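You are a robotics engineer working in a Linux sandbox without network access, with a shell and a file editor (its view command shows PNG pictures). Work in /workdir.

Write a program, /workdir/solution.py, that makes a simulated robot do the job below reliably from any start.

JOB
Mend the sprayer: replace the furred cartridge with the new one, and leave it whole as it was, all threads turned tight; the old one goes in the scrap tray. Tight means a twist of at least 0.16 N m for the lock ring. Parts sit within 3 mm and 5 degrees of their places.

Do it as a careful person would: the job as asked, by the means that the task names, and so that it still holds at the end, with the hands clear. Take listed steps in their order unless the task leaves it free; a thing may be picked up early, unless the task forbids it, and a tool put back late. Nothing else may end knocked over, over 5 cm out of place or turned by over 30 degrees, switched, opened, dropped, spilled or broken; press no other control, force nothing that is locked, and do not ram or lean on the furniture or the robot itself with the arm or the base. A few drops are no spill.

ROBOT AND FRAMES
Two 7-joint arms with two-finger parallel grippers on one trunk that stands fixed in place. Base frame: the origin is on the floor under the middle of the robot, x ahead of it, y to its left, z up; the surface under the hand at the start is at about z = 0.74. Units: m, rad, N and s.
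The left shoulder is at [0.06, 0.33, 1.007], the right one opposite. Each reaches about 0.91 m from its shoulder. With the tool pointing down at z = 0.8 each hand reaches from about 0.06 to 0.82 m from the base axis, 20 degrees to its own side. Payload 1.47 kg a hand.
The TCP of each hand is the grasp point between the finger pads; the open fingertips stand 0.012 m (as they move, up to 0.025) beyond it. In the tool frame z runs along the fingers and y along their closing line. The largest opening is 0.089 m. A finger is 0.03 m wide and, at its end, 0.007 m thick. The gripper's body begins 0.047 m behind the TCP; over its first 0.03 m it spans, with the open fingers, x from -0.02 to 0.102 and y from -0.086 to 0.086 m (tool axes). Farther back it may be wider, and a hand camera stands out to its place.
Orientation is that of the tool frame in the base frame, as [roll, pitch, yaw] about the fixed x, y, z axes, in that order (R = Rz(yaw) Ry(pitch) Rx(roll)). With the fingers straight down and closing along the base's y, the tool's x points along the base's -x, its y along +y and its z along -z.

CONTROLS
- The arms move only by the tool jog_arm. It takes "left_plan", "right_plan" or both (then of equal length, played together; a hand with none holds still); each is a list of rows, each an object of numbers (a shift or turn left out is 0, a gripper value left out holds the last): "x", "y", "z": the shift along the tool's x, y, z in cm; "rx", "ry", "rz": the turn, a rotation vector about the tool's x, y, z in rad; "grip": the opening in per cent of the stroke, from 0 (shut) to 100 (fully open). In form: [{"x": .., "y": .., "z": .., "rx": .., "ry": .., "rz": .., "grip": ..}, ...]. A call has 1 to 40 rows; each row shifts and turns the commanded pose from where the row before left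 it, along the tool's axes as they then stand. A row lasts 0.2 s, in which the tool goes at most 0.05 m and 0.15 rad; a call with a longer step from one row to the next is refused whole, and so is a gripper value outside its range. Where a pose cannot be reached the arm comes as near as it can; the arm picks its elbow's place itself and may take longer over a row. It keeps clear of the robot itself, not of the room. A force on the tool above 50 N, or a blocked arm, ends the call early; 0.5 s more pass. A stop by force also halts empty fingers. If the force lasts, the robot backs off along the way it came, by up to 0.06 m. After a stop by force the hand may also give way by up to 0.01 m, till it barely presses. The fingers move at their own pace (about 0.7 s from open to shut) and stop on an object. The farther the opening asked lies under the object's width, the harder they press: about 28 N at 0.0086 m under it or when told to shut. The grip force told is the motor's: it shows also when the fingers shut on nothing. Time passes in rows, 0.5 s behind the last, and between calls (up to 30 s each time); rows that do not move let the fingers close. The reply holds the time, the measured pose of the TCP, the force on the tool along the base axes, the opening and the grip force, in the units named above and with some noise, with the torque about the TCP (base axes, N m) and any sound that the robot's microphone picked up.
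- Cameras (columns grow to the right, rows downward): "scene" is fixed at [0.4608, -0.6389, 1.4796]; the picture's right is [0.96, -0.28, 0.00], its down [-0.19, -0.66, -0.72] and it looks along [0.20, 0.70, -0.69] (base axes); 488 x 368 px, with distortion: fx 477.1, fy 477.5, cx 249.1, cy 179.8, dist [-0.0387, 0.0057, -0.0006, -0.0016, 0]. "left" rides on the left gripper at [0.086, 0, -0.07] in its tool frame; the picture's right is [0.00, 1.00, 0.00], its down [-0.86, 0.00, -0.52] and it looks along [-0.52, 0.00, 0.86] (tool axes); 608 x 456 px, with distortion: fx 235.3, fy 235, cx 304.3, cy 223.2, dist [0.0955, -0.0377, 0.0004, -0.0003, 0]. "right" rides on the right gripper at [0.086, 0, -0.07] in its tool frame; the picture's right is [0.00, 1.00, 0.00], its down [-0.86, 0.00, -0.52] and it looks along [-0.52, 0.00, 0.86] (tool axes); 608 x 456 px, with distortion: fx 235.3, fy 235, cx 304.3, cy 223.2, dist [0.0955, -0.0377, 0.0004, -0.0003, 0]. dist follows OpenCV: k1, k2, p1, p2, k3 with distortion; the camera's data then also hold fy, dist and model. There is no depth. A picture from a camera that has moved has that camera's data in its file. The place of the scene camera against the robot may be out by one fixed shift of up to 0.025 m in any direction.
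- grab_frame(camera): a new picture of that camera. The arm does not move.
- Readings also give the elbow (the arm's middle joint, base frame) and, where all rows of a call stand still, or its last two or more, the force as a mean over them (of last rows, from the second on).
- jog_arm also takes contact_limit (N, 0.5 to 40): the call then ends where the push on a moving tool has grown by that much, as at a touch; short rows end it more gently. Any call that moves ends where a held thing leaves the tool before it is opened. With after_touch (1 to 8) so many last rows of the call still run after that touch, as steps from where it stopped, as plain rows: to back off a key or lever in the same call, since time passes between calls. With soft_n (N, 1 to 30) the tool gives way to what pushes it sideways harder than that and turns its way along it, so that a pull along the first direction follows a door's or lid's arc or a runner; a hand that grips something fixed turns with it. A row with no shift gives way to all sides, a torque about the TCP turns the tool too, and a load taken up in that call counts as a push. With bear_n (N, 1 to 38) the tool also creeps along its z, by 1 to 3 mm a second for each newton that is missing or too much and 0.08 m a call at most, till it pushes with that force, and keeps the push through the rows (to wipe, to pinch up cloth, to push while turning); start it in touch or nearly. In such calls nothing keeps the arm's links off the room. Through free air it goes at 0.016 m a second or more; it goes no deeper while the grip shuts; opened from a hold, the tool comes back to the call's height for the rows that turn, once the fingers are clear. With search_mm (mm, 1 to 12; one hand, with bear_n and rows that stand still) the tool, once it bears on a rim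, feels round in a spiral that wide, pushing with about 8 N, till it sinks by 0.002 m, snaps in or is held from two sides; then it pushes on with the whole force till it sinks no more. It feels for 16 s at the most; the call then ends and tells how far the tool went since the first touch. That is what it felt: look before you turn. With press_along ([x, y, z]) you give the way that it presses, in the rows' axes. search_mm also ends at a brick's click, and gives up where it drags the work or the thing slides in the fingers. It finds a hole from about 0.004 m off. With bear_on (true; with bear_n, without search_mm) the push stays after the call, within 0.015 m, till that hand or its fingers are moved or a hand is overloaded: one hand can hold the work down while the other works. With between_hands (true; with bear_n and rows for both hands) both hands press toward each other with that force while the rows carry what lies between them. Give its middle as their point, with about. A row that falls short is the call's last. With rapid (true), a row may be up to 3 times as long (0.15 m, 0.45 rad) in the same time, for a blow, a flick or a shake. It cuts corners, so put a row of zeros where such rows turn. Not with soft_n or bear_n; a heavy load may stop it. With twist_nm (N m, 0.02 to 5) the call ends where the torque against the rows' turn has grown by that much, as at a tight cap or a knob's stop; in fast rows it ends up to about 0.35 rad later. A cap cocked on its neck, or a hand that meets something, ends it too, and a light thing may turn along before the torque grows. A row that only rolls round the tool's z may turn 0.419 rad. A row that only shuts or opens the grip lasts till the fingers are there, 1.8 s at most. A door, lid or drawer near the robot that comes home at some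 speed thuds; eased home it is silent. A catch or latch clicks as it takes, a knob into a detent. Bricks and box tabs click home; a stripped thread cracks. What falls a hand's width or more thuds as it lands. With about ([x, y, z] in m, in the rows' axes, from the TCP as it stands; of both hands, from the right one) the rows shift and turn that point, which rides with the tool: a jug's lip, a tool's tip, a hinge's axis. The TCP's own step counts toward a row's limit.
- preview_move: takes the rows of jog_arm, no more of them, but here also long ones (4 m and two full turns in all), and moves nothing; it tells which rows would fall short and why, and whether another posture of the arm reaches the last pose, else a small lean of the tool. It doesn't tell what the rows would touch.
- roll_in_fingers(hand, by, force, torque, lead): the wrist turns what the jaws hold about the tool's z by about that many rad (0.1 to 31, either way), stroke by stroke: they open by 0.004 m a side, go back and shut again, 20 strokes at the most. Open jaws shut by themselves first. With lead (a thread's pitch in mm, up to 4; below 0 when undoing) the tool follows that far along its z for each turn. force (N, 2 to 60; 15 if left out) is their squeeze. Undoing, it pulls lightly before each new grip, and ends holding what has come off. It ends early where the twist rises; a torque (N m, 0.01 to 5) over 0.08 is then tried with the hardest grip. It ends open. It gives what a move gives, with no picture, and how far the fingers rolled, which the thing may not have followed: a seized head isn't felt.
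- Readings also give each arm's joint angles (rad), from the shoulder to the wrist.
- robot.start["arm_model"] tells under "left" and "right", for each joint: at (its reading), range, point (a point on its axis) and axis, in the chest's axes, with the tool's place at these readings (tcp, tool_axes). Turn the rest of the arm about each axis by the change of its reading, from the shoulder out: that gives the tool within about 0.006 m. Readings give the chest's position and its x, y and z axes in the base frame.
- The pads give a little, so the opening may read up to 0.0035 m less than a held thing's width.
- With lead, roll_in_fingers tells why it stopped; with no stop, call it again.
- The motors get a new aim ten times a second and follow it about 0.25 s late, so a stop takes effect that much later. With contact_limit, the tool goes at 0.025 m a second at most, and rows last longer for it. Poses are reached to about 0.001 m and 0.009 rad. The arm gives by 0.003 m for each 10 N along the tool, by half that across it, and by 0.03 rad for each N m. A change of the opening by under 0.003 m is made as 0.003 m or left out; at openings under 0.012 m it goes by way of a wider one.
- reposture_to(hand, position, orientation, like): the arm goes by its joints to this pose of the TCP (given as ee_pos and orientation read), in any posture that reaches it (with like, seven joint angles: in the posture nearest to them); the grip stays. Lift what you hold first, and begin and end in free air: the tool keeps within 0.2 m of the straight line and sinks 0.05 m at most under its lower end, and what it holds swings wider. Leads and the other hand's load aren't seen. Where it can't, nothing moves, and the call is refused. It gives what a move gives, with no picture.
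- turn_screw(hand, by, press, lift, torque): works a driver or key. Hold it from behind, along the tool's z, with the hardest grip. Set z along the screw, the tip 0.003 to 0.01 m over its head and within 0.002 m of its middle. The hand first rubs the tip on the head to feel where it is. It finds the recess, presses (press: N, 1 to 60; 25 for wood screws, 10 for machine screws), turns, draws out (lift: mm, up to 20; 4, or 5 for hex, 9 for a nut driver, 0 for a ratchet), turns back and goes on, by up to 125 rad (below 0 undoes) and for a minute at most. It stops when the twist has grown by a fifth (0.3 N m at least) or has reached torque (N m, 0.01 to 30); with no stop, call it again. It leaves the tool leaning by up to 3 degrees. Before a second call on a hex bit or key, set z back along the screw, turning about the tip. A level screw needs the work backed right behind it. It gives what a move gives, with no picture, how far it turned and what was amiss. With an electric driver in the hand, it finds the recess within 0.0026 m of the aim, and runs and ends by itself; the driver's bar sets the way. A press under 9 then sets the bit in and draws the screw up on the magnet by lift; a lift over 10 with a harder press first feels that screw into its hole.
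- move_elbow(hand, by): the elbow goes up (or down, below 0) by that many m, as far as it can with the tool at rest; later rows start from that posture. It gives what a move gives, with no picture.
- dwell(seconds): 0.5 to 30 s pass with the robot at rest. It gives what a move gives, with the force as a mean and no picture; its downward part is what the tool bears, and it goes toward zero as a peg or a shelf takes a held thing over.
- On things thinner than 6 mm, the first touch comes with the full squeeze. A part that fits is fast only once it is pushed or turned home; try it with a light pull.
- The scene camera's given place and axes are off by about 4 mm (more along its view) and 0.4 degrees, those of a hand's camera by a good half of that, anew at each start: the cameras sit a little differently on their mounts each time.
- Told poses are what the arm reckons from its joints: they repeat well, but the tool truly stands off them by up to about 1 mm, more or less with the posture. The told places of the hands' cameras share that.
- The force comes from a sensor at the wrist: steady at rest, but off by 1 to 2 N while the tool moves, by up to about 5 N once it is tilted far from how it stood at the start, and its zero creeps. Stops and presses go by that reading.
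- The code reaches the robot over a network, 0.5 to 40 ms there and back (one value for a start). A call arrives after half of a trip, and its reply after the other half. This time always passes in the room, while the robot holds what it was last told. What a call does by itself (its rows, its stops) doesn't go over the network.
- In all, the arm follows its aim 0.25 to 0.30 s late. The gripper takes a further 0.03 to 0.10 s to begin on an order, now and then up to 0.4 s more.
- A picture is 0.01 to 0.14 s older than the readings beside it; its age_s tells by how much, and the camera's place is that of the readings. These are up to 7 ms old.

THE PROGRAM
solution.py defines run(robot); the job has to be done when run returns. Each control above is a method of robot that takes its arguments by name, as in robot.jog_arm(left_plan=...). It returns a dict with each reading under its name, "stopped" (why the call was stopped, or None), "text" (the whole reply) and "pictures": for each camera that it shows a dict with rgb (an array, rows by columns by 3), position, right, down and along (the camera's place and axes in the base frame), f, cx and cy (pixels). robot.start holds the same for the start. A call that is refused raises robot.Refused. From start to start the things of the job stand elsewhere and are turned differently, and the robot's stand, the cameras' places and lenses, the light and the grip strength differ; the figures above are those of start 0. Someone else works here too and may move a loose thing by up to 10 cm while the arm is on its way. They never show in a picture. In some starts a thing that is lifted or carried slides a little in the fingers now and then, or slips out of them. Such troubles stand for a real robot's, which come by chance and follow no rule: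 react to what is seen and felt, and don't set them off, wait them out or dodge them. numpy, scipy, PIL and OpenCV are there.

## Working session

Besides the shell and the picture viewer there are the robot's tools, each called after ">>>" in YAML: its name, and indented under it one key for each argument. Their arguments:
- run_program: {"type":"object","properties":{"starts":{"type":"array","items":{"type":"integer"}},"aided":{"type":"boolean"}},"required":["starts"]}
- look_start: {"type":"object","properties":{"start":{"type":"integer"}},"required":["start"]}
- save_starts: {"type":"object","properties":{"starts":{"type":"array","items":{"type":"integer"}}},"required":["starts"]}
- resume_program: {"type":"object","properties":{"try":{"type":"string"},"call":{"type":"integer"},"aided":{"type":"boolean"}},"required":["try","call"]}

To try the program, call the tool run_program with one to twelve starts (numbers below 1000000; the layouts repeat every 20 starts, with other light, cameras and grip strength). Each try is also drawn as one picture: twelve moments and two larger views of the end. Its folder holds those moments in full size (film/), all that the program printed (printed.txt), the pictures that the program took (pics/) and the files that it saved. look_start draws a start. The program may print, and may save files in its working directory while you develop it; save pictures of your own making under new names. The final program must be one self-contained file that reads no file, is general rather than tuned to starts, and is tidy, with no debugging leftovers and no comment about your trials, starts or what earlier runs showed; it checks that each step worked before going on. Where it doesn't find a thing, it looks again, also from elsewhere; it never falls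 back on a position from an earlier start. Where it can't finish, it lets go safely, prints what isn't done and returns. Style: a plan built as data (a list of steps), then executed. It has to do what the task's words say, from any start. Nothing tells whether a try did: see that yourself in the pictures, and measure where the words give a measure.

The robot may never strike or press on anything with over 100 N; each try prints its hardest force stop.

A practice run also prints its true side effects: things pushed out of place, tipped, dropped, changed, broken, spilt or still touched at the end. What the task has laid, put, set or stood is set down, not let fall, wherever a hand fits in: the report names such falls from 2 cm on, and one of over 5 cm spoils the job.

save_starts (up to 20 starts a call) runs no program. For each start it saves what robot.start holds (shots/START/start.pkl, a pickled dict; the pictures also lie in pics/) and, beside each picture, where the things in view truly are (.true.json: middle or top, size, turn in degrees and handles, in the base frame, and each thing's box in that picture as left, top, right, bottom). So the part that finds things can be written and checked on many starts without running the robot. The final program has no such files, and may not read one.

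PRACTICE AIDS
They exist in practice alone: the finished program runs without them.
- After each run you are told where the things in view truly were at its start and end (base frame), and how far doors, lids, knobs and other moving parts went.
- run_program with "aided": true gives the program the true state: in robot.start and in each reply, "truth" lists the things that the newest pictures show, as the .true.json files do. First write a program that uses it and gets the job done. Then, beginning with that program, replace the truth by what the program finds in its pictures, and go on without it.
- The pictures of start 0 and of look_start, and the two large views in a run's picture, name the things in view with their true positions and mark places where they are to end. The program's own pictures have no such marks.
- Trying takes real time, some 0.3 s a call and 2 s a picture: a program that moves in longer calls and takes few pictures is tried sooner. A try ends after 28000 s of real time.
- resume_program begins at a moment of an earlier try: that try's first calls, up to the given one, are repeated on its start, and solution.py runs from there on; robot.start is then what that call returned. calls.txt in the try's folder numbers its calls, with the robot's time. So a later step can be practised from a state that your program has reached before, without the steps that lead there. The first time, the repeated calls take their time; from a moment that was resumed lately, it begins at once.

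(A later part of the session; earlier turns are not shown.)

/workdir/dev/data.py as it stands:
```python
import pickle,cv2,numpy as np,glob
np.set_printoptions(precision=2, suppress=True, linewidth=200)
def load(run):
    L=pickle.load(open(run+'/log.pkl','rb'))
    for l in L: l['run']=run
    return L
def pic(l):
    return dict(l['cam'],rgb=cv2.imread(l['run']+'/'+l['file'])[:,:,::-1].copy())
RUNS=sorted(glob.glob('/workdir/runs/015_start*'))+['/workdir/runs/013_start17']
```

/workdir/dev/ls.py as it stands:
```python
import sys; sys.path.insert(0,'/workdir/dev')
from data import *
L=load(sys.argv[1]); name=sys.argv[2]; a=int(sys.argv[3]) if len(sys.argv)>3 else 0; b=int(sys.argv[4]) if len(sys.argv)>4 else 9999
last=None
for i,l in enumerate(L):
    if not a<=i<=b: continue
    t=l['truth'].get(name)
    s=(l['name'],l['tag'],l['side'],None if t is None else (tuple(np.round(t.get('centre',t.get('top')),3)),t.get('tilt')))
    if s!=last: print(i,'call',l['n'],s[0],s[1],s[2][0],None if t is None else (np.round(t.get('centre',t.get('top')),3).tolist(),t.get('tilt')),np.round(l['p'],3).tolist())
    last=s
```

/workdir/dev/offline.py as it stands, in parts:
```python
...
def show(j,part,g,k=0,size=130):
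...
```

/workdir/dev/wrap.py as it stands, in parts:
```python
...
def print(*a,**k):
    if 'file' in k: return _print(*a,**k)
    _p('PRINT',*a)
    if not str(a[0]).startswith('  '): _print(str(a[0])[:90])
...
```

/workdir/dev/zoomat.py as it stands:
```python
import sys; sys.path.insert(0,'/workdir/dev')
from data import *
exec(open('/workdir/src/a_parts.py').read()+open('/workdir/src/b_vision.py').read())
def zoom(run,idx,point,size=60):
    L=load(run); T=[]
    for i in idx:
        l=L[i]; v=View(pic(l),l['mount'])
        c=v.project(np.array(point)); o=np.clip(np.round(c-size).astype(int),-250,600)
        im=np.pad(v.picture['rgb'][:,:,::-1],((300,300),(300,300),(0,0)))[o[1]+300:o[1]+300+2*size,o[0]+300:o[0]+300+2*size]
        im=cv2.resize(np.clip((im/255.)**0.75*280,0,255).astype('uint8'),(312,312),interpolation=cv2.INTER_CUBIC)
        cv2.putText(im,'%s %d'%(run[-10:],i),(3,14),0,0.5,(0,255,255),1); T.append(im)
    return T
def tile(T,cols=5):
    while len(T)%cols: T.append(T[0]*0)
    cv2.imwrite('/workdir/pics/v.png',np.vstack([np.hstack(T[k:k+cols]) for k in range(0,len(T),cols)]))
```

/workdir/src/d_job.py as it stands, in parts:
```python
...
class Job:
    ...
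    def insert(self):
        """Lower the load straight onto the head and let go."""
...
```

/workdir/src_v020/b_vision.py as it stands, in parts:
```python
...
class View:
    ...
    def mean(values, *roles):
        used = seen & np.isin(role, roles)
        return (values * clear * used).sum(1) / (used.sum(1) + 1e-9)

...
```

>>> run_program:
  starts: [3,6,8,9,15,1]
  aided: true

```text
start 3: the program ran to its end; ended at 874 s after 570 calls; force stops 7, the hardest at 72 N; side effects: none; picture: runs/021_start3/film.png
truly, at the start (base frame, m): new cartridge middle [0.52, 0.203, 0.764], turned -84.0 degrees; spray rose middle [0.62, 0.08, 0.84], turned -90.0 degrees; lock ring middle [0.62, 0.08, 0.827], turned -90.0 degrees; rubber bumper middle [0.62, 0.08, 0.84], turned -90.0 degrees; spray scrap top [0.64, -0.16, 0.744], turned -90.0 degrees; scrap tray middle [0.64, -0.16, 0.755], turned -90.0 degrees; white parts tray middle [0.577, 0.289, 0.746], turned -84.0 degrees
truly, at the end (base frame, m): new cartridge middle [0.62, 0.08, 0.818], turned -75.0 degrees; swirl ring middle [0.62, 0.079, 0.829], turned 10.0 degrees; spray rose middle [0.318, -0.395, 0.75], turned 145.0 degrees; lock ring middle [0.621, 0.24, 0.762], turned -152.0 degrees; rubber bumper middle [0.53, -0.01, 0.752], turned -102.0 degrees; furred cartridge middle [0.638, -0.159, 0.753], turned -73.0 degrees; spray scrap top [0.641, -0.16, 0.744], turned -90.0 degrees; scrap tray middle [0.641, -0.16, 0.755], turned -90.0 degrees
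Stopped: too many tries.  Not done: fit the spray rose; fit the lock ring; tighten the loc

start 6: the program ran to its end; ended at 1116 s after 741 calls; force stops 0; side effects: none; picture: runs/021_start6/film.png
truly, at the start (base frame, m): new cartridge middle [0.549, 0.204, 0.764], turned -109.0 degrees; spray rose middle [0.62, 0.03, 0.84], turned -90.0 degrees; lock ring middle [0.62, 0.03, 0.827], turned -90.0 degrees; rubber bumper middle [0.62, 0.03, 0.84], turned -90.0 degrees; spray scrap top [0.64, -0.21, 0.744], turned -90.0 degrees; white parts tray middle [0.637, 0.258, 0.746], turned -109.0 degrees
truly, at the end (base frame, m): spray rose middle [0.62, 0.031, 0.84], turned -125.0 degrees; lock ring middle [0.62, 0.03, 0.827], turned 27.0 degrees; rubber bumper middle [0.62, 0.03, 0.84], turned -172.0 degrees; furred cartridge middle [0.641, -0.21, 0.753], turned -78.0 degrees; spray scrap top [0.641, -0.21, 0.744], turned -90.0 degrees; white parts tray middle [0.637, 0.258, 0.746], turned -109.0 degrees; scrap tray middle [0.641, -0.21, 0.755], turned -90.0 degrees
The sprayer is mended.

start 8: the program ran to its end; ended at 692 s after 445 calls; force stops 0; side effects: spray swirl on the floor; picture: runs/021_start8/film.png
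truly, at the start (base frame, m): new cartridge middle [0.417, 0.209, 0.764], turned -110.0 degrees; spray rose middle [0.57, 0.03, 0.84], turned -90.0 degrees; lock ring middle [0.57, 0.03, 0.827], turned -90.0 degrees; rubber bumper middle [0.57, 0.03, 0.84], turned -90.0 degrees; spray scrap top [0.59, -0.21, 0.744], turned -90.0 degrees; white parts tray middle [0.505, 0.263, 0.746], turned -110.0 degrees; scrap tray middle [0.59, -0.21, 0.755], turned -90.0 degrees
truly, at the end (base frame, m): new cartridge middle [0.57, 0.03, 0.818], turned 33.0 degrees; spray rose middle [0.425, 0.052, 0.75], turned -98.0 degrees; lock ring middle [0.514, 0.238, 0.762], turned -129.0 degrees; rubber bumper middle [0.468, -0.034, 0.752], turned -99.0 degrees; furred cartridge middle [0.589, -0.211, 0.764], turned -113.0 degrees; spray scrap top [0.59, -0.21, 0.744], turned -90.0 degrees; white parts tray middle [0.471, 0.29, 0.746], turned -93.0 degrees; scrap tray middle [0.59, -0.21, 0.755], turned -90.0 degrees
Stopped: the swirl ring is nowhere to be seen.  Not done: fit the swirl ring; fit the spra

start 9: the program ran to its end; ended at 928 s after 593 calls; force stops 0; side effects: none; picture: runs/021_start9/film.png
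truly, at the start (base frame, m): new cartridge middle [0.545, 0.18, 0.764], turned -90.0 degrees; spray rose middle [0.57, -0.02, 0.84], turned -90.0 degrees; lock ring middle [0.57, -0.02, 0.827], turned -90.0 degrees; rubber bumper middle [0.57, -0.02, 0.84], turned -90.0 degrees; spray scrap top [0.59, -0.26, 0.744], turned -90.0 degrees; scrap tray middle [0.59, -0.26, 0.755], turned -90.0 degrees; white parts tray middle [0.61, 0.26, 0.746], turned -90.0 degrees
truly, at the end (base frame, m): swirl ring middle [0.57, -0.02, 0.829], turned -73.0 degrees; spray rose middle [0.57, -0.02, 0.84], turned -18.0 degrees; lock ring middle [0.451, 0.05, 0.758], turned -161.0 degrees; rubber bumper middle [0.47, -0.1, 0.752], turned -102.0 degrees; furred cartridge middle [0.59, -0.261, 0.764], turned -114.0 degrees; spray scrap top [0.59, -0.26, 0.744], turned -90.0 degrees; scrap tray middle [0.59, -0.26, 0.755], turned -90.0 degrees; white parts tray middle [0.508, 0.159, 0.768], turned -106.0 degrees
Stopped: the lock ring is nowhere to be seen.  Not done: fit the lock ring; tighten the lo

start 15: the program ran to its end; ended at 1169 s after 746 calls; force stops 0; side effects: none; picture: runs/021_start15/film.png
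truly, at the start (base frame, m): new cartridge middle [0.445, 0.202, 0.764], turned -103.0 degrees; spray rose middle [0.57, 0.03, 0.84], turned -90.0 degrees; lock ring middle [0.57, 0.03, 0.827], turned -90.0 degrees; rubber bumper middle [0.57, 0.03, 0.84], turned -90.0 degrees; spray scrap top [0.59, -0.21, 0.744], turned -90.0 degrees; scrap tray middle [0.59, -0.21, 0.755], turned -90.0 degrees; white parts tray middle [0.526, 0.266, 0.746], turned -103.0 degrees
truly, at the end (base frame, m): spray rose middle [0.571, 0.03, 0.84], turned -169.0 degrees; lock ring middle [0.57, 0.03, 0.827], turned 145.0 degrees; rubber bumper middle [0.57, 0.03, 0.84], turned -93.0 degrees; furred cartridge middle [0.59, -0.209, 0.764], turned -112.0 degrees; spray scrap top [0.59, -0.21, 0.744], turned -90.0 degrees; white parts tray middle [0.527, 0.269, 0.746], turned -103.0 degrees; scrap tray middle [0.59, -0.21, 0.755], turned -90.0 degrees
The sprayer is mended.

start 1: the program ran to its end; ended at 984 s after 643 calls; force stops 0; side effects: none; picture: runs/021_start1/film.png
truly, at the start (base frame, m): new cartridge middle [0.5, 0.196, 0.764], turned -78.0 degrees; spray rose middle [0.62, 0.03, 0.84], turned -90.0 degrees; lock ring middle [0.62, 0.03, 0.827], turned -90.0 degrees; rubber bumper middle [0.62, 0.03, 0.84], turned -90.0 degrees; spray scrap top [0.64, -0.21, 0.744], turned -90.0 degrees; white parts tray middle [0.548, 0.287, 0.746], turned -78.0 degrees; scrap tray middle [0.64, -0.21, 0.755], turned -90.0 degrees
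truly, at the end (base frame, m): spray rose middle [0.62, 0.03, 0.84], turned -164.0 degrees; lock ring middle [0.62, 0.03, 0.827], turned -53.0 degrees; rubber bumper middle [0.62, 0.03, 0.84], turned -122.0 degrees; furred cartridge middle [0.639, -0.209, 0.764], turned -112.0 degrees; spray scrap top [0.64, -0.21, 0.744], turned -90.0 degrees; white parts tray middle [0.548, 0.287, 0.746], turned -78.0 degrees; scrap tray middle [0.64, -0.21, 0.755], turned -90.0 degrees
The sprayer is mended.
```

```bash
cd /workdir; cat > dev/show.sh <<'E'
#!/bin/bash
# show.sh run from to
awk -v a=$2 -v b=$3 '$1+0>=a && $1+0<=b' /workdir/runs/$1/dev.txt | grep -v ' swing \| stroke \| snug ' | sed 's/  */ /g; s/\[ /\[/g' | cut -c1-${4:-170}
E
chmod +x dev/show.sh; grep -n 'DROP\|PRINT' runs/021_start3/dev.txt | cut -c1-150; echo; dev/show.sh 021_start3 600 740
```

```text
40: 255.6 DROP spray rose [0.5326 0.0643 0.8386] w 0.0
41: 256.4 PRINT   the spray rose slipped out of the fingers; trying again
55: 324.8 DROP swirl ring [0.5209 0.0622 0.8611] w 0.0
56: 325.5 PRINT   the swirl ring slipped out of the fingers; trying again
69: 400.9 DROP furred cartridge [ 0.6317 -0.0523  0.8277] w 0.0
70: 401.6 PRINT   the furred cartridge slipped out of the fingers; trying again
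100: 552.4 PRINT   the swirl ring doesn't go in; trying again
123: 688.4 PRINT   the left hand didn't get there: out of reach; trying again
125: 695.7 DROP spray rose [0.4289 0.1313 0.8254] w 0.0
126: 696.4 PRINT   the spray rose slipped out of the fingers
142: 801.0 PRINT   the spray rose slipped out of the fingers; trying again
147: 823.1 PRINT   the left hand didn't get there: out of reach; trying again
149: 831.1 PRINT   the left hand didn't get there: out of reach; trying again
151: 836.6 PRINT   the left hand didn't get there: stopped in row 4 (right hand): the force on the tool passed its limit at 55 N (the readings are fro
154: 842.0 PRINT   the left hand didn't get there: stopped in row 3 (left hand): the force on the tool passed its limit at 68 N (the readings are from
157: 848.2 PRINT   the left hand didn't get there: stopped in row 4 (left hand): the force on the tool passed its limit at 67 N (the readings are from
160: 853.5 PRINT   the left hand didn't get there: stopped in row 4 (left hand): the force on the tool passed its limit at 60 N (the readings are from
163: 859.0 PRINT   the left hand didn't get there: stopped in row 4 (left hand): the force on the tool passed its limit at 72 N (the readings are from
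166: 864.4 PRINT   the left hand didn't get there: stopped in row 4 (right hand): the force on the tool passed its limit at 68 N (the readings are fro
168: 865.1 PRINT Stopped: too many tries.  Not done: fit the spray rose; fit the lock ring; tighten the lock ring; fit the rubber bumper; press the ru
171: 874.2 PRINT   the left hand didn't get there: stopped in row 3 (left hand): the force on the tool passed its limit at 50 N (the readings are from

 600.9 feel 6 short -0.5 False
 603.3 load 111 [-0.4 -0.2 15.5] [0. -0. -1.] w 0.034 score 0.68 err [-0.7 1. 0.1] tilt 0
 608.0 load 112 [-0.6 -0.8 15.7] [-0. 0. -1.] w 0.034 score 0.68 err [-0.5 1.4 0.3] tilt 0
 613.1 feel 10 short 3.3 False
 621.1 inspect 115 l swirl ring [0.6186 0.0813] [0.6194 0.08 0.8286] lean 1 score 0.89 err [-0.6 1. -0.4] tilt 0
 621.1 == fit the spray rose call 421 cpu 104 [0.4 0.6 0.1 1.5 -0.1 1.1 0. ] [-0.1 -0.6 -0.1 2.5 -0.1 1.2 0.1]
 625.8 inspect 118 l spray rose [0.5667 0.1348] [0.5665 0.1348 0.7525] lean 180 score 0.65 err [-0.5 -0.2 -0.5] tilt 167
 625.8 pick r [0.5665 0.1348 0.7681] cost 1.65 open 0.063 w 0.041 tilt 0.00 roll 0.96
 641.4 inspect 121 r spray rose [0.5665 0.1348] [0.5656 0.136 0.751 ] lean 180 score 0.61 err [-1.4 1. -2. ] tilt 167
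 655.0 feel 6 short -0.1 False
 657.4 load 122 [0.3 -0.1 19.7] [-0.1 -0.01 0.99] w 0.0416 score 0.47 err [-1.5 1.3 -1.2] tilt 166
 688.4 #460 l [0.4072, 0.2091, 0.9921] F [-1.1, -0.3, -0.7] w 0.0372 ["left hand out of reach, approached as far as the arm can: row 6 (row 6: the arm would meet the robo
 688.4 PRINT the left hand didn't get there: out of reach; trying again
 688.4 set_down [0.4591 0.0512 0.74 ] tilt 0.00
 695.7 DROP spray rose [0.4289 0.1313 0.8254] w 0.0
 696.4 PRINT the spray rose slipped out of the fingers
 708.0 inspect 125 l spray rose [0.4289 0.1313] NONE (array([0.483, 0.046, 0.75 ]), 180)
 724.0 inspect 128 l spray rose [0.6191 0.0812] NONE (array([0.483, 0.046, 0.75 ]), 180)
```

```bash
cd /workdir; grep -n 'DROP\|PRINT' runs/021_start9/dev.txt | cut -c1-150; echo; dev/show.sh 021_start9 400 640
```

```text
40: 250.8 DROP spray rose [ 0.4082 -0.0482  0.8086] w 0.0
41: 251.6 PRINT   the spray rose slipped out of the fingers; trying again
50: 285.5 DROP swirl ring [ 0.4632 -0.1589  0.8239] w 0.0
51: 286.3 PRINT   the swirl ring slipped out of the fingers; trying again
72: 403.9 DROP new cartridge [0.5677 0.0009 0.8792] w 0.0
73: 404.6 PRINT   the new cartridge slipped out of the fingers; trying again
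80: 461.4 PRINT   the fingers missed the new cartridge; trying again
87: 497.5 PRINT   the new cartridge slipped out of the fingers; trying again
95: 555.6 PRINT   the left hand didn't get there: out of reach; trying again
115: 660.8 DROP swirl ring [ 0.5151 -0.1621  0.8134] w 0.0
116: 661.5 PRINT   the swirl ring slipped out of the fingers; trying again
151: 912.2 PRINT Stopped: the lock ring is nowhere to be seen.  Not done: fit the lock ring; tighten the lock ring; fit the rubber bumper; press the r

 403.9 DROP new cartridge [0.5677 0.0009 0.8792] w 0.0
 404.6 PRINT the new cartridge slipped out of the fingers; trying again
 414.2 inspect 76 l new cartridge [0.5678 0.0009] NONE (array([0.554, 0.12 , 0.749]), 90)
 442.2 inspect 81 l new cartridge [0.55 0.12] [0.5536 0.1186 0.7491] lean 89 score 0.69 err [-0.4 -1.4 0.1] tilt 90
 442.2 pick l [0.5662 0.1194 0.7712] cost 1.71 open 0.040 w 0.018 tilt -0.52 roll 0.45
 453.7 feel 6 short 0.7 False
 461.4 PRINT the fingers missed the new cartridge; trying again
 474.1 inspect 84 l new cartridge [0.5536 0.1186] [0.5536 0.1168 0.7501] lean 87 score 0.60 err [-0.4 -0.2 1.1] tilt 90
 474.1 pick l [0.5592 0.1165 0.7711] cost 2.39 open 0.040 w 0.018 tilt -0.26 roll 0.34
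 486.0 feel 6 short -0.2 False
 492.3 load 85 [0.6 1.5 24.4] [-0.98 0. 0.21] w 0.0203 score 0.54 err [-0.4 0. -0.8] tilt 90
 492.3 set_down [0.3694 0.0201 0.74 ] tilt 0.21
 497.5 #323 l [0.3735, 0.0182, 0.8127] F [0.4, -0.5, 0.5] w 0.0 ['heard: thud']
 497.5 PRINT the new cartridge slipped out of the fingers; trying again
 509.0 inspect 88 l new cartridge [0.3735 0.0182] NONE (array([0.23 , -0.236, 0.749]), 90)
 517.6 inspect 91 l new cartridge [0.5694 -0.0199] NONE (array([0.23 , -0.236, 0.749]), 90)
 548.4 inspect 96 l new cartridge [0.23 -0.235] [0.2293 -0.2367 0.7481] lean 89 score 0.71 err [-0.7 -0.7 -0.9] tilt 90
 548.4 pick l [0.2011 -0.2214 0.7665] cost 1.27 open 0.040 w 0.018 tilt 1.05 roll 0.82
 555.6 #355 l [0.2085, -0.2246, 0.8904] F [0.0, -0.3, -0.1] w 0.0889 ['left hand out of reach, approached as far as the arm can: row 12 (row 12: the arm would meet the ot
 555.6 PRINT the left hand didn't get there: out of reach; trying again
 564.8 inspect 99 l new cartridge [0.2293 -0.2367] [0.2293 -0.2367 0.7479] lean 89 score 0.71 err [-0.7 -0.7 -1.1] tilt 90
 564.8 pick l [0.2342 -0.2394 0.7689] cost 1.63 open 0.040 w 0.018 tilt -0.26 roll 0.77
 576.0 feel 6 short -0.0 False
 577.8 load 100 [-0.3 0.4 19.9] [0.96 -0. -0.27] w 0.0179 score 0.66 err [-0.1 -0.4 0.7] tilt 90
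 577.8 set_down [0.3794 -0.0999 0.74 ] tilt 1.05
 586.4 feel 4 short 4.2 True
 600.8 inspect 103 l new cartridge [0.3794 -0.0999] [0.375 -0.0992 0.758 ] lean 0 score 0.73 err [-1. -0.2 -2. ] tilt 0
 600.8 pick l [0.375 -0.0992 0.785 ] cost 0.00 open 0.040 w 0.018 tilt 0.00 roll 0.00
 610.6 feel 6 short -0.8 False
 614.0 load 104 [-0.5 0.4 25.3] [-0. -0. -1.] w 0.0179 score 0.71 err [-0.8 0.3 -0.1] tilt 0
 619.3 load 105 [-0.6 0.5 25.6] [-0. 0. -1.] w 0.0179 score 0.74 err [-0.9 0.2 -0.1] tilt 0
 623.0 feel 10 short 2.6 False
 629.6 inspect 108 l new cartridge [0.57 -0.0198] [0.5703 -0.0201 0.8184] lean 1 score 0.74 err [-0.7 -0.1 0.4] tilt 0
 629.6 == fit the swirl ring call 407 cpu 99 [0.4 0.6 0.3 1.5 -0.2 1.1 0.1] [-0.1 -0.6 -0.1 2.5 -0.1 1.3 0.1]
```

```bash
cd /workdir; dev/show.sh 021_start3 520 600;  awk '$1+0>=657 && $1+0<=690 || $1+0>=770 && $1+0<=840' runs/021_start3/dev.txt | sed 's/  */ /g' | cut -c1-260; python3 dev/ls.py runs/021_start9 "white parts tray" 70 | cut -c1-120 | awk '{k=$(NF-6) $(NF-5) $(NF-4); if(k!=l)print; l=k}' | head -20; python3 dev/ls.py runs/021_start8 "white parts tray" 0 | cut -c1-120 | awk '{k=$(NF-6) $(NF-5) $(NF-4); if(k!=l)print; l=k}' | grep -v None | head
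```

```text
 523.0 inspect 98 l swirl ring [0.5622 0.0761] [0.5622 0.0762 0.7502] lean 0 score 0.84 err [-0.8 0.2 0.2] tilt 0
 523.0 pick l [0.5622 0.0762 0.7667] cost 0.46 open 0.056 w 0.034 tilt 0.00 roll -1.92
 536.1 feel 6 short 0.7 False
 539.9 load 99 [0.5 0.4 21.8] [0. -0.01 -1. ] w 0.0328 score 0.61 err [1.1 1.9 -1.7] tilt 0
 546.0 load 100 [0.5 -0.1 20.9] [0. -0. -1.] w 0.0328 score 0.80 err [-2.5 1.1 -1.1] tilt 0
 549.7 feel 10 short 19.7 True
 551.0 feel 10 short 19.6 True
 552.4 feel 10 short 19.4 True
 552.4 load 101 [0.6 -0.3 20.9] [0. -0. -1.] w 0.0328 score 0.76 err [-2.5 1. -1.1] tilt 0
 552.4 PRINT the swirl ring doesn't go in; trying again
 552.4 set_down [0.4591 0.0512 0.74 ] tilt 0.00
 561.2 feel 4 short 4.0 True
 572.9 inspect 104 l swirl ring [0.4591 0.0512] [0.4607 0.0516 0.7483] lean 0 score 0.89 err [-1.3 0.6 -1.7] tilt 0
 572.9 == fit the new cartridge call 385 cpu 91 [0.4 0.2 0.2 2.1 -0. 0.9 0. ] [-0.1 -0.6 -0.1 2.5 -0.1 1.2 0.1]
 579.1 inspect 107 l new cartridge [0.6184 0.0816] [0.6198 0.0814 0.816 ] lean 2 score 0.73 err [-0.2 1.4 -2. ] tilt 0
 590.4 inspect 110 l swirl ring [0.4607 0.0516] [0.4611 0.0515 0.7503] lean 0 score 0.90 err [-0.9 0.5 0.3] tilt 0
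 590.4 pick l [0.4611 0.0515 0.7668] cost 0.06 open 0.056 w 0.034 tilt 0.00 roll -0.32
 657.4 load 122 [ 0.3 -0.1 19.7] [-0.1 -0.01 0.99] w 0.0416 score 0.47 err [-1.5 1.3 -1.2] tilt 166
 667.6 swing l [0.42, 0.1496, 0.99] [-1.682, 1.531, 1.532, 2.625, 0.059, 0.627, -2.445] None
 684.5 swing r [0.3601, -0.4106, 1.0] [-0.127, -0.579, -0.113, 2.466, -0.061, 1.25, 0.058] None
 688.4 #460 l [0.4072, 0.2091, 0.9921] F [-1.1, -0.3, -0.7] w 0.0372 ["left hand out of reach, approached as far as the arm can: row 6 (row 6: the arm would meet the robot's body; short by 0.014 m and "]
 688.4 PRINT the left hand didn't get there: out of reach; trying again
 688.4 set_down [0.4591 0.0512 0.74 ] tilt 0.00
 772.4 swing l [0.4192, 0.1499, 0.9901] [-1.684, 1.527, 1.532, 2.623, 0.066, 0.634, -2.454] None
 775.0 swing r [0.4197, -0.1498, 0.9894] [1.508, -0.595, -1.625, 2.524, 1.107, 1.168, -1.637] None
 793.7 swing l [0.3602, 0.4102, 1.0001] [-0.129, -0.576, -0.108, 2.464, -0.063, 1.251, 0.059] None
 797.9 swing r [0.3601, -0.4106, 1.0001] [-0.126, -0.578, -0.113, 2.466, -0.063, 1.25, 0.061] None
 797.9 set_down [0.4591 0.0512 0.74 ] tilt 0.00
 799.8 #522 r [0.3601, -0.4099, 0.8947] F [-0.4, -0.9, 0.6] w 0.0 ['heard: thud', 'stopped in row 8 (right hand): the held thing left the tool; the commanded pose is now the measured one']
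 801.0 PRINT the spray rose slipped out of the fingers; trying again
 809.7 inspect 137 r spray rose [ 0.3602 -0.4097] [ 0.3182 -0.3947 0.7508] lean 180 score 0.66 err [0.2 0.3 0.8] tilt 180
 809.7 pick l [ 0.3162 -0.3892 0.7699] cost 2.37 open 0.063 w 0.041 tilt 0.30 roll -0.00
 815.7 swing r [0.3601, -0.4096, 0.9994] [-0.12, -0.576, -0.112, 2.466, -0.068, 1.251, 0.066] None
 823.1 #538 l [0.3593, -0.3458, 0.8897] F [-17.7, 2.8, -0.7] w 0.0888 ['left hand out of reach, approached as far as the arm can: row 1 (row 1: the arm would meet the other arm; short by 0.011 m and 0.0']
 823.1 PRINT the left hand didn't get there: out of reach; trying again
 831.1 #545 l [0.3592, -0.3459, 0.8904] F [-16.3, 3.2, -0.1] w 0.0888 ['left hand out of reach, approached as far as the arm can: row 1 (row 1: the arm would meet the other arm; short by 0.009 m and 0.0']
 831.1 PRINT the left hand didn't get there: out of reach; trying again
 836.6 #548 l [0.3603, -0.2937, 0.8944] F [-1.2, -1.5, -1.3] w 0.0888 ['stops so far: 1, the hardest at 55 N', 'stopped in row 4 (right hand): the force on the tool passed its limit at 55 N (the readings are from after the stop) (hand on the ']
 836.6 PRINT the left hand didn't get there: stopped in row 4 (right hand): the force on the tool passed its limit at 55 N (the readings are from after the stop) (hand on the other arm); the commanded pose is now the measured one; trying again
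 837.4 #549 l [0.3563, -0.2968, 0.8957] F [-2.0, -0.8, -0.3] w 0.0888 ['stops so far: 1, the hardest at 55 N']
70 call 256 fit the new cartridge look_round l ([0.61, 0.26, 0.746], 0) [0.473, 0.202, 0.89]
82 call 310 fit the new cartridge look_round l ([0.609, 0.257, 0.746], 0) [0.484, 0.149, 0.889]
85 call 321 fit the new cartridge check_load l ([0.617, 0.25, 0.746], 0) [0.559, 0.116, 0.772]
86 call 328 fit the new cartridge look_round l ([0.508, 0.159, 0.768], 9) [0.32, 0.071, 0.89]
94 call 350 fit the new cartridge look_round l None [0.206, -0.164, 0.889]
95 call 352 fit the new cartridge look_round l ([0.508, 0.159, 0.768], 9) [0.296, -0.173, 0.89]
96 call 354 fit the new cartridge look_round l None [0.231, -0.235, 0.89]
98 call 361 fit the new cartridge look_round l ([0.508, 0.159, 0.768], 9) [0.294, -0.176, 0.889]
99 call 363 fit the new cartridge look_round l None [0.23, -0.237, 0.891]
100 call 370 fit the new cartridge check_load l None [0.234, -0.24, 0.769]
101 call 380 fit the new cartridge look_round l ([0.508, 0.159, 0.768], 9) [0.334, -0.04, 0.889]
0 call 5 survey look_over l ([0.505, 0.263, 0.746], 0) [0.46, 0.129, 1.041]
37 call 147 take off the lock ring look_round l ([0.505, 0.262, 0.746], 0) [0.458, 0.221, 0.89]
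80 call 312 fit the new cartridge look_round l ([0.471, 0.29, 0.746], 0) [0.398, 0.186, 0.891]
```

View /workdir/runs/021_start3/film.png

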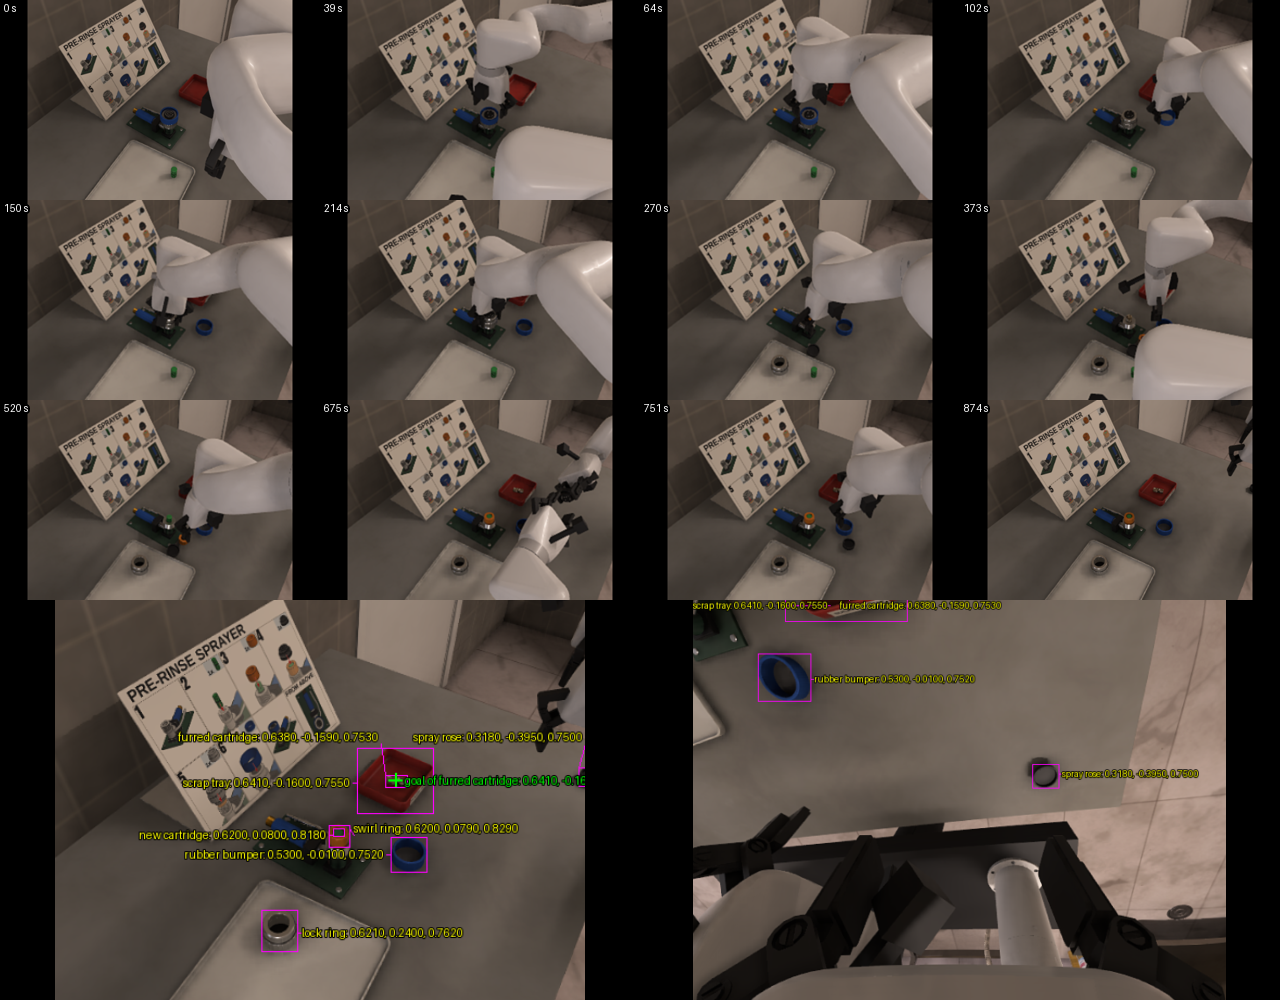

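```bash
cd /workdir; python3 - <<'E'
import re,glob,numpy as np
np.set_printoptions(precision=1,suppress=True)
rows=[]
for f in sorted(glob.glob('runs/01[689]_*/dev.txt')+glob.glob('runs/021_*/dev.txt')):
    step='';ins=None;loads=[];roll=None
    for l in open(f):
        m=re.search(r'err \[([^\]]*)\]',l); e=np.array(m.group(1).split(),float) if m else None
        if '==' in l: step=l.split('== ')[1].split(' call')[0]
        if ' inspect ' in l: ins=e
        if ' pick ' in l: loads=[]; roll=float(l.split('roll')[1]); p=ins
        if ' load ' in l: loads.append(e)
        if ' feel 10 ' in l and step.startswith('fit') and len(loads)==2 and loads[1] is not None and p is not None:
            rows.append((step[8:13],roll,p,loads[0],loads[1],l.split('short')[1].strip(),f[5:16])); loads=[]
for part in ('swirl','new c','spray','lock '):
    R=[r for r in rows if r[0]==part]
    d=np.array([r[4]-r[2] for r in R]); print(part,len(R),'rms of (err at head - err inspect)',np.sqrt((d**2).mean(0)),'max',abs(d).max(0))
    for r in R:
        if 'True' in r[5] and float(r[5].split()[0])>6 or abs(r[1])>0.5: print('   ',*r[1:])
E
dev/show.sh 021_start8 160 450 | grep -v 'inspect\|load' | head -40
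```

```text
swirl 9 rms of (err at head - err inspect) [1.  1.1 1.3] max [1.7 2.  2.3]
    0.0 [ 0.7 -1.4 -0.7] [-0.4 -0.4 -1.4] [-0.4 -0.2  0. ] 20.2 True 016_start1/
    -0.96 [ 0.2 -2.8 -0.9] [ 1.2 -1.6  0.8] [ 1.4 -0.8  1.4] 4.1 False 021_start1/
    1.28 [-0.1 -1.4  0.1] [-0.4 -0.7 -0.7] [ 0.  -0.1 -0.7] 2.3 False 021_start1/
    0.64 [ 1.1 -0.3 -0.3] [ 1.1 -0.7 -0.1] [ 1.2 -0.8  1.1] 3.8 False 021_start15
    -1.92 [-0.8  0.2  0.2] [ 1.1  1.9 -1.7] [-2.5  1.1 -1.1] 19.7 True 021_start3/
    -0.96 [-0.2 -0.2 -0.2] [-0.1  0.  -0.1] [ 0.7 -0.   1.6] 4.7 False 021_start6/
new c 19 rms of (err at head - err inspect) [0.9 1.  1.7] max [1.7 2.2 4. ]
    -2.4 [0.3 1.  1.7] [0.8 0.3 0.4] [-0.1 -0.2 -0.4] 3.1 False 018_start0/
    0.0 [-1.9  1.3 -1.1] [-0.9  0.2 -1.5] [-1.   0.1  0.8] 22.8 True 018_start5/
    0.0 [ 0.2  0.  -1. ] [-0.5 -0.2 -1.6] [-0.8  0.4 -1.3] 16.5 True 018_start5/
    0.0 [ 0.1 -0.5  0.6] [ 1.1 -0.9 -0.5] [ 0.8 -0.4  0.6] 20.6 True 018_start5/
    0.0 [ 0.9 -1.2 -1. ] [-0.6  0.2 -1.5] [-0.8 -0.5 -0.7] 19.6 True 018_start5/
    0.0 [-0.8 -1.9 -2.1] [-1.1 -1.4 -1.8] [-2.3 -0.9 -2. ] 18.7 True 018_start7/
spray 6 rms of (err at head - err inspect) [0.5 0.5 0.5] max [0.8 1.  1. ]
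    -1.6 [ 0.9 -0.7 -0.4] [ 1.2 -1.1 -0.3] [ 0.3 -0.6 -0.2] 2.3 False 018_start5/
    -1.28 [-0.7 -0.9 -0.9] [-1.4 -0.5  0. ] [ 0.1 -0.4 -0.2] 2.8 False 021_start9/
lock  8 rms of (err at head - err inspect) [1.  0.6 0.7] max [2.1 1.  1.1]
    -1.92 [ 0.9  0.1 -0.1] [ 1.2  1.2 -0.7] [-1.2  0.1 -1.2] 2.9 False 021_start15
    0.67 [ 0.6  0.  -0.1] [ 0.3  0.2 -0.3] [-0.2 -0.  -0.1] -0.3 False 021_start6/
 203.7 == take off the lock ring call 124 cpu 13 [0.5 0.5 0.1 1.6 -0. 1. 0. ] [-0.1 -0.6 -0.1 2.5 -0.1 1.3 0.1]
 209.4 pick l [0.5705 0.0323 0.8382] cost 0.00 open 0.078 w 0.056 tilt 0.00 roll -0.00
 217.5 feel 6 short -1.1 False
 223.1 feel 10 short -0.2 False
 223.1 set_down [0.5306 0.2021 0.74 ] tilt 0.00
 231.3 feel 4 short 7.8 True
 237.7 == take off the spray rose call 151 cpu 17 [0.3 0.2 -0.1 2.1 0. 0.9 -0. ] [-0.1 -0.6 -0.1 2.5 -0.1 1.3 0.1]
 244.9 pick l [0.5703 0.0328 0.8552] cost 0.00 open 0.063 w 0.041 tilt 0.00 roll 0.00
 254.8 feel 6 short -0.6 False
 259.3 feel 10 short -0.1 False
 259.3 set_down [0.4106 0.0521 0.74 ] tilt 0.00
 265.6 DROP spray rose [0.3946 0.0533 0.8075] w 0.0
 266.4 PRINT the spray rose slipped out of the fingers; trying again
 276.2 == take off the swirl ring call 179 cpu 25 [0.6 -0. 0.1 2.3 0. 0.9 0. ] [-0.1 -0.6 -0.1 2.5 -0.1 1.3 0.1]
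 283.6 pick l [0.5702 0.0329 0.8449] cost 0.00 open 0.056 w 0.034 tilt 0.00 roll 0.00
 289.4 feel 6 short -0.4 False
 293.0 feel 10 short -0.1 False
 293.0 set_down [0.4606 -0.1179 0.74 ] tilt 0.00
 301.1 feel 4 short 4.7 True
 308.6 == scrap the furred cartridge call 205 cpu 29 [0.7 0.5 0.1 1.6 -0.1 1.1 0. ] [-0.1 -0.6 -0.1 2.5 -0.1 1.3 0.1]
 329.8 pick r [0.5704 0.0311 0.8444] cost 0.30 open 0.040 w 0.018 tilt 0.00 roll 0.00
 360.3 feel 6 short 1.1 False
 364.7 feel 10 short 0.1 False
 364.7 set_down [0.5893 -0.2108 0.74 ] tilt 0.00
 373.4 feel 4 short 8.6 True
 384.3 == fit the new cartridge call 257 cpu 47 [-0.1 -0.6 -0.1 2.5 -0.1 1.3 0.1] [0.1 0.3 0.1 1.9 -0.1 1. 0. ]
 397.0 pick l [0.417 0.2094 0.7893] cost 0.00 open 0.040 w 0.018 tilt 0.00 roll 0.00
 407.4 feel 6 short 0.2 False
 415.1 DROP new cartridge [0.4382 0.1854 0.8261] w 0.0
 415.9 PRINT the new cartridge slipped out of the fingers; trying again
 425.6 pick r [0.4355 0.1574 0.771 ] cost 2.15 open 0.040 w 0.018 tilt 1.05 roll -0.96
```

```bash
cd /workdir; dev/show.sh 021_start8 416 560 220; python3 - <<'E'
import sys; sys.path.insert(0,'dev')
from zoomat import *
L=load('runs/021_start8')
for i in range(72,88): print(i,L[i]['tag'],L[i]['side'],[(k[:5],L[i]['truth'][k]['centre']) for k in ('white parts tray','new cartridge','swirl ring') if k in L[i]['truth']])
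tile(zoom('runs/021_start8',[74,76,77,79,80],(0.45,0.16,0.75),130))
E
```

```text
 425.6 inspect 76 l new cartridge [0.4382 0.1854] [0.4677 0.1561 0.7525] lean 87 score 0.58 err [-0.3 1.1 -0.5] tilt 90
 425.6 pick r [0.4355 0.1574 0.771 ] cost 2.15 open 0.040 w 0.018 tilt 1.05 roll -0.96
 441.3 inspect 79 r new cartridge [0.4677 0.1561] [0.4675 0.156 0.752 ] lean 89 score 0.71 err [-0.5 1. -1. ] tilt 90
 455.8 feel 6 short -0.4 False
 463.3 PRINT the fingers missed the new cartridge; trying again
 480.4 inspect 82 l new cartridge [0.4675 0.156 ] NONE (array([0.469, 0.221, 0.753]), 90)
 489.8 inspect 85 l new cartridge [0.5706 0.0321] NONE (array([0.469, 0.221, 0.753]), 90)
 518.0 inspect 90 l new cartridge [0.47 0.225] [0.4692 0.2224 0.7524] lean 89 score 0.65 err [0.2 1.4 -0.6] tilt 90
 518.0 pick r [0.4407 0.2374 0.7708] cost 1.54 open 0.040 w 0.018 tilt 1.05 roll -1.47
 533.1 inspect 93 r new cartridge [0.4692 0.2224] [0.4696 0.2216 0.7518] lean 89 score 0.64 err [0.6 0.6 -1.2] tilt 90
 547.6 feel 6 short -0.2 False
 550.3 load 94 [1.2 0.4 36.1] [0.52 0.01 0.86] w 0.018 score 0.63 err [-0.3 0.8 0.2] tilt 89
 550.3 set_down [0.3806 -0.0079 0.74 ] tilt 0.52
72 look_round left [('white', [0.505, 0.262, 0.746]), ('new c', [0.417, 0.209, 0.764]), ('swirl', [0.459, -0.12, 0.75])]
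73 check_load left [('white', [0.505, 0.262, 0.746]), ('new c', [0.417, 0.209, 0.764]), ('swirl', [0.459, -0.12, 0.75])]
74 look_round left [('white', [0.505, 0.262, 0.746]), ('new c', [0.468, 0.155, 0.753]), ('swirl', [0.459, -0.12, 0.75])]
75 look_round left [('white', [0.505, 0.262, 0.746]), ('new c', [0.468, 0.155, 0.753]), ('swirl', [0.459, -0.12, 0.75])]
76 look_round left [('white', [0.505, 0.262, 0.746]), ('new c', [0.468, 0.155, 0.753]), ('swirl', [0.459, -0.12, 0.75])]
77 look_round right [('white', [0.505, 0.262, 0.746]), ('new c', [0.468, 0.155, 0.753]), ('swirl', [0.459, -0.12, 0.75])]
78 look_round right [('white', [0.505, 0.262, 0.746]), ('new c', [0.468, 0.155, 0.753]), ('swirl', [0.459, -0.12, 0.75])]
79 look_round right [('white', [0.505, 0.262, 0.746]), ('new c', [0.468, 0.155, 0.753])]
80 look_round left [('white', [0.471, 0.29, 0.746]), ('new c', [0.469, 0.221, 0.753])]
81 look_round left [('white', [0.471, 0.29, 0.746]), ('new c', [0.469, 0.221, 0.753])]
82 look_round left [('white', [0.471, 0.29, 0.746]), ('new c', [0.469, 0.221, 0.753]), ('swirl', [0.459, -0.12, 0.75])]
83 look_round left [('white', [0.471, 0.29, 0.746]), ('new c', [0.469, 0.221, 0.753]), ('swirl', [0.459, -0.12, 0.75])]
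84 look_round left [('white', [0.471, 0.29, 0.746]), ('new c', [0.469, 0.221, 0.753]), ('swirl', [0.459, -0.12, 0.75])]
85 look_round left [('white', [0.471, 0.29, 0.746]), ('new c', [0.469, 0.221, 0.753]), ('swirl', [0.459, -0.12, 0.75])]
86 look_over left [('white', [0.471, 0.29, 0.746]), ('new c', [0.469, 0.221, 0.753]), ('swirl', [0.459, -0.12, 0.75])]
87 look_over right [('white', [0.471, 0.29, 0.746]), ('new c', [0.469, 0.221, 0.753]), ('swirl', [0.459, -0.12, 0.75])]
```

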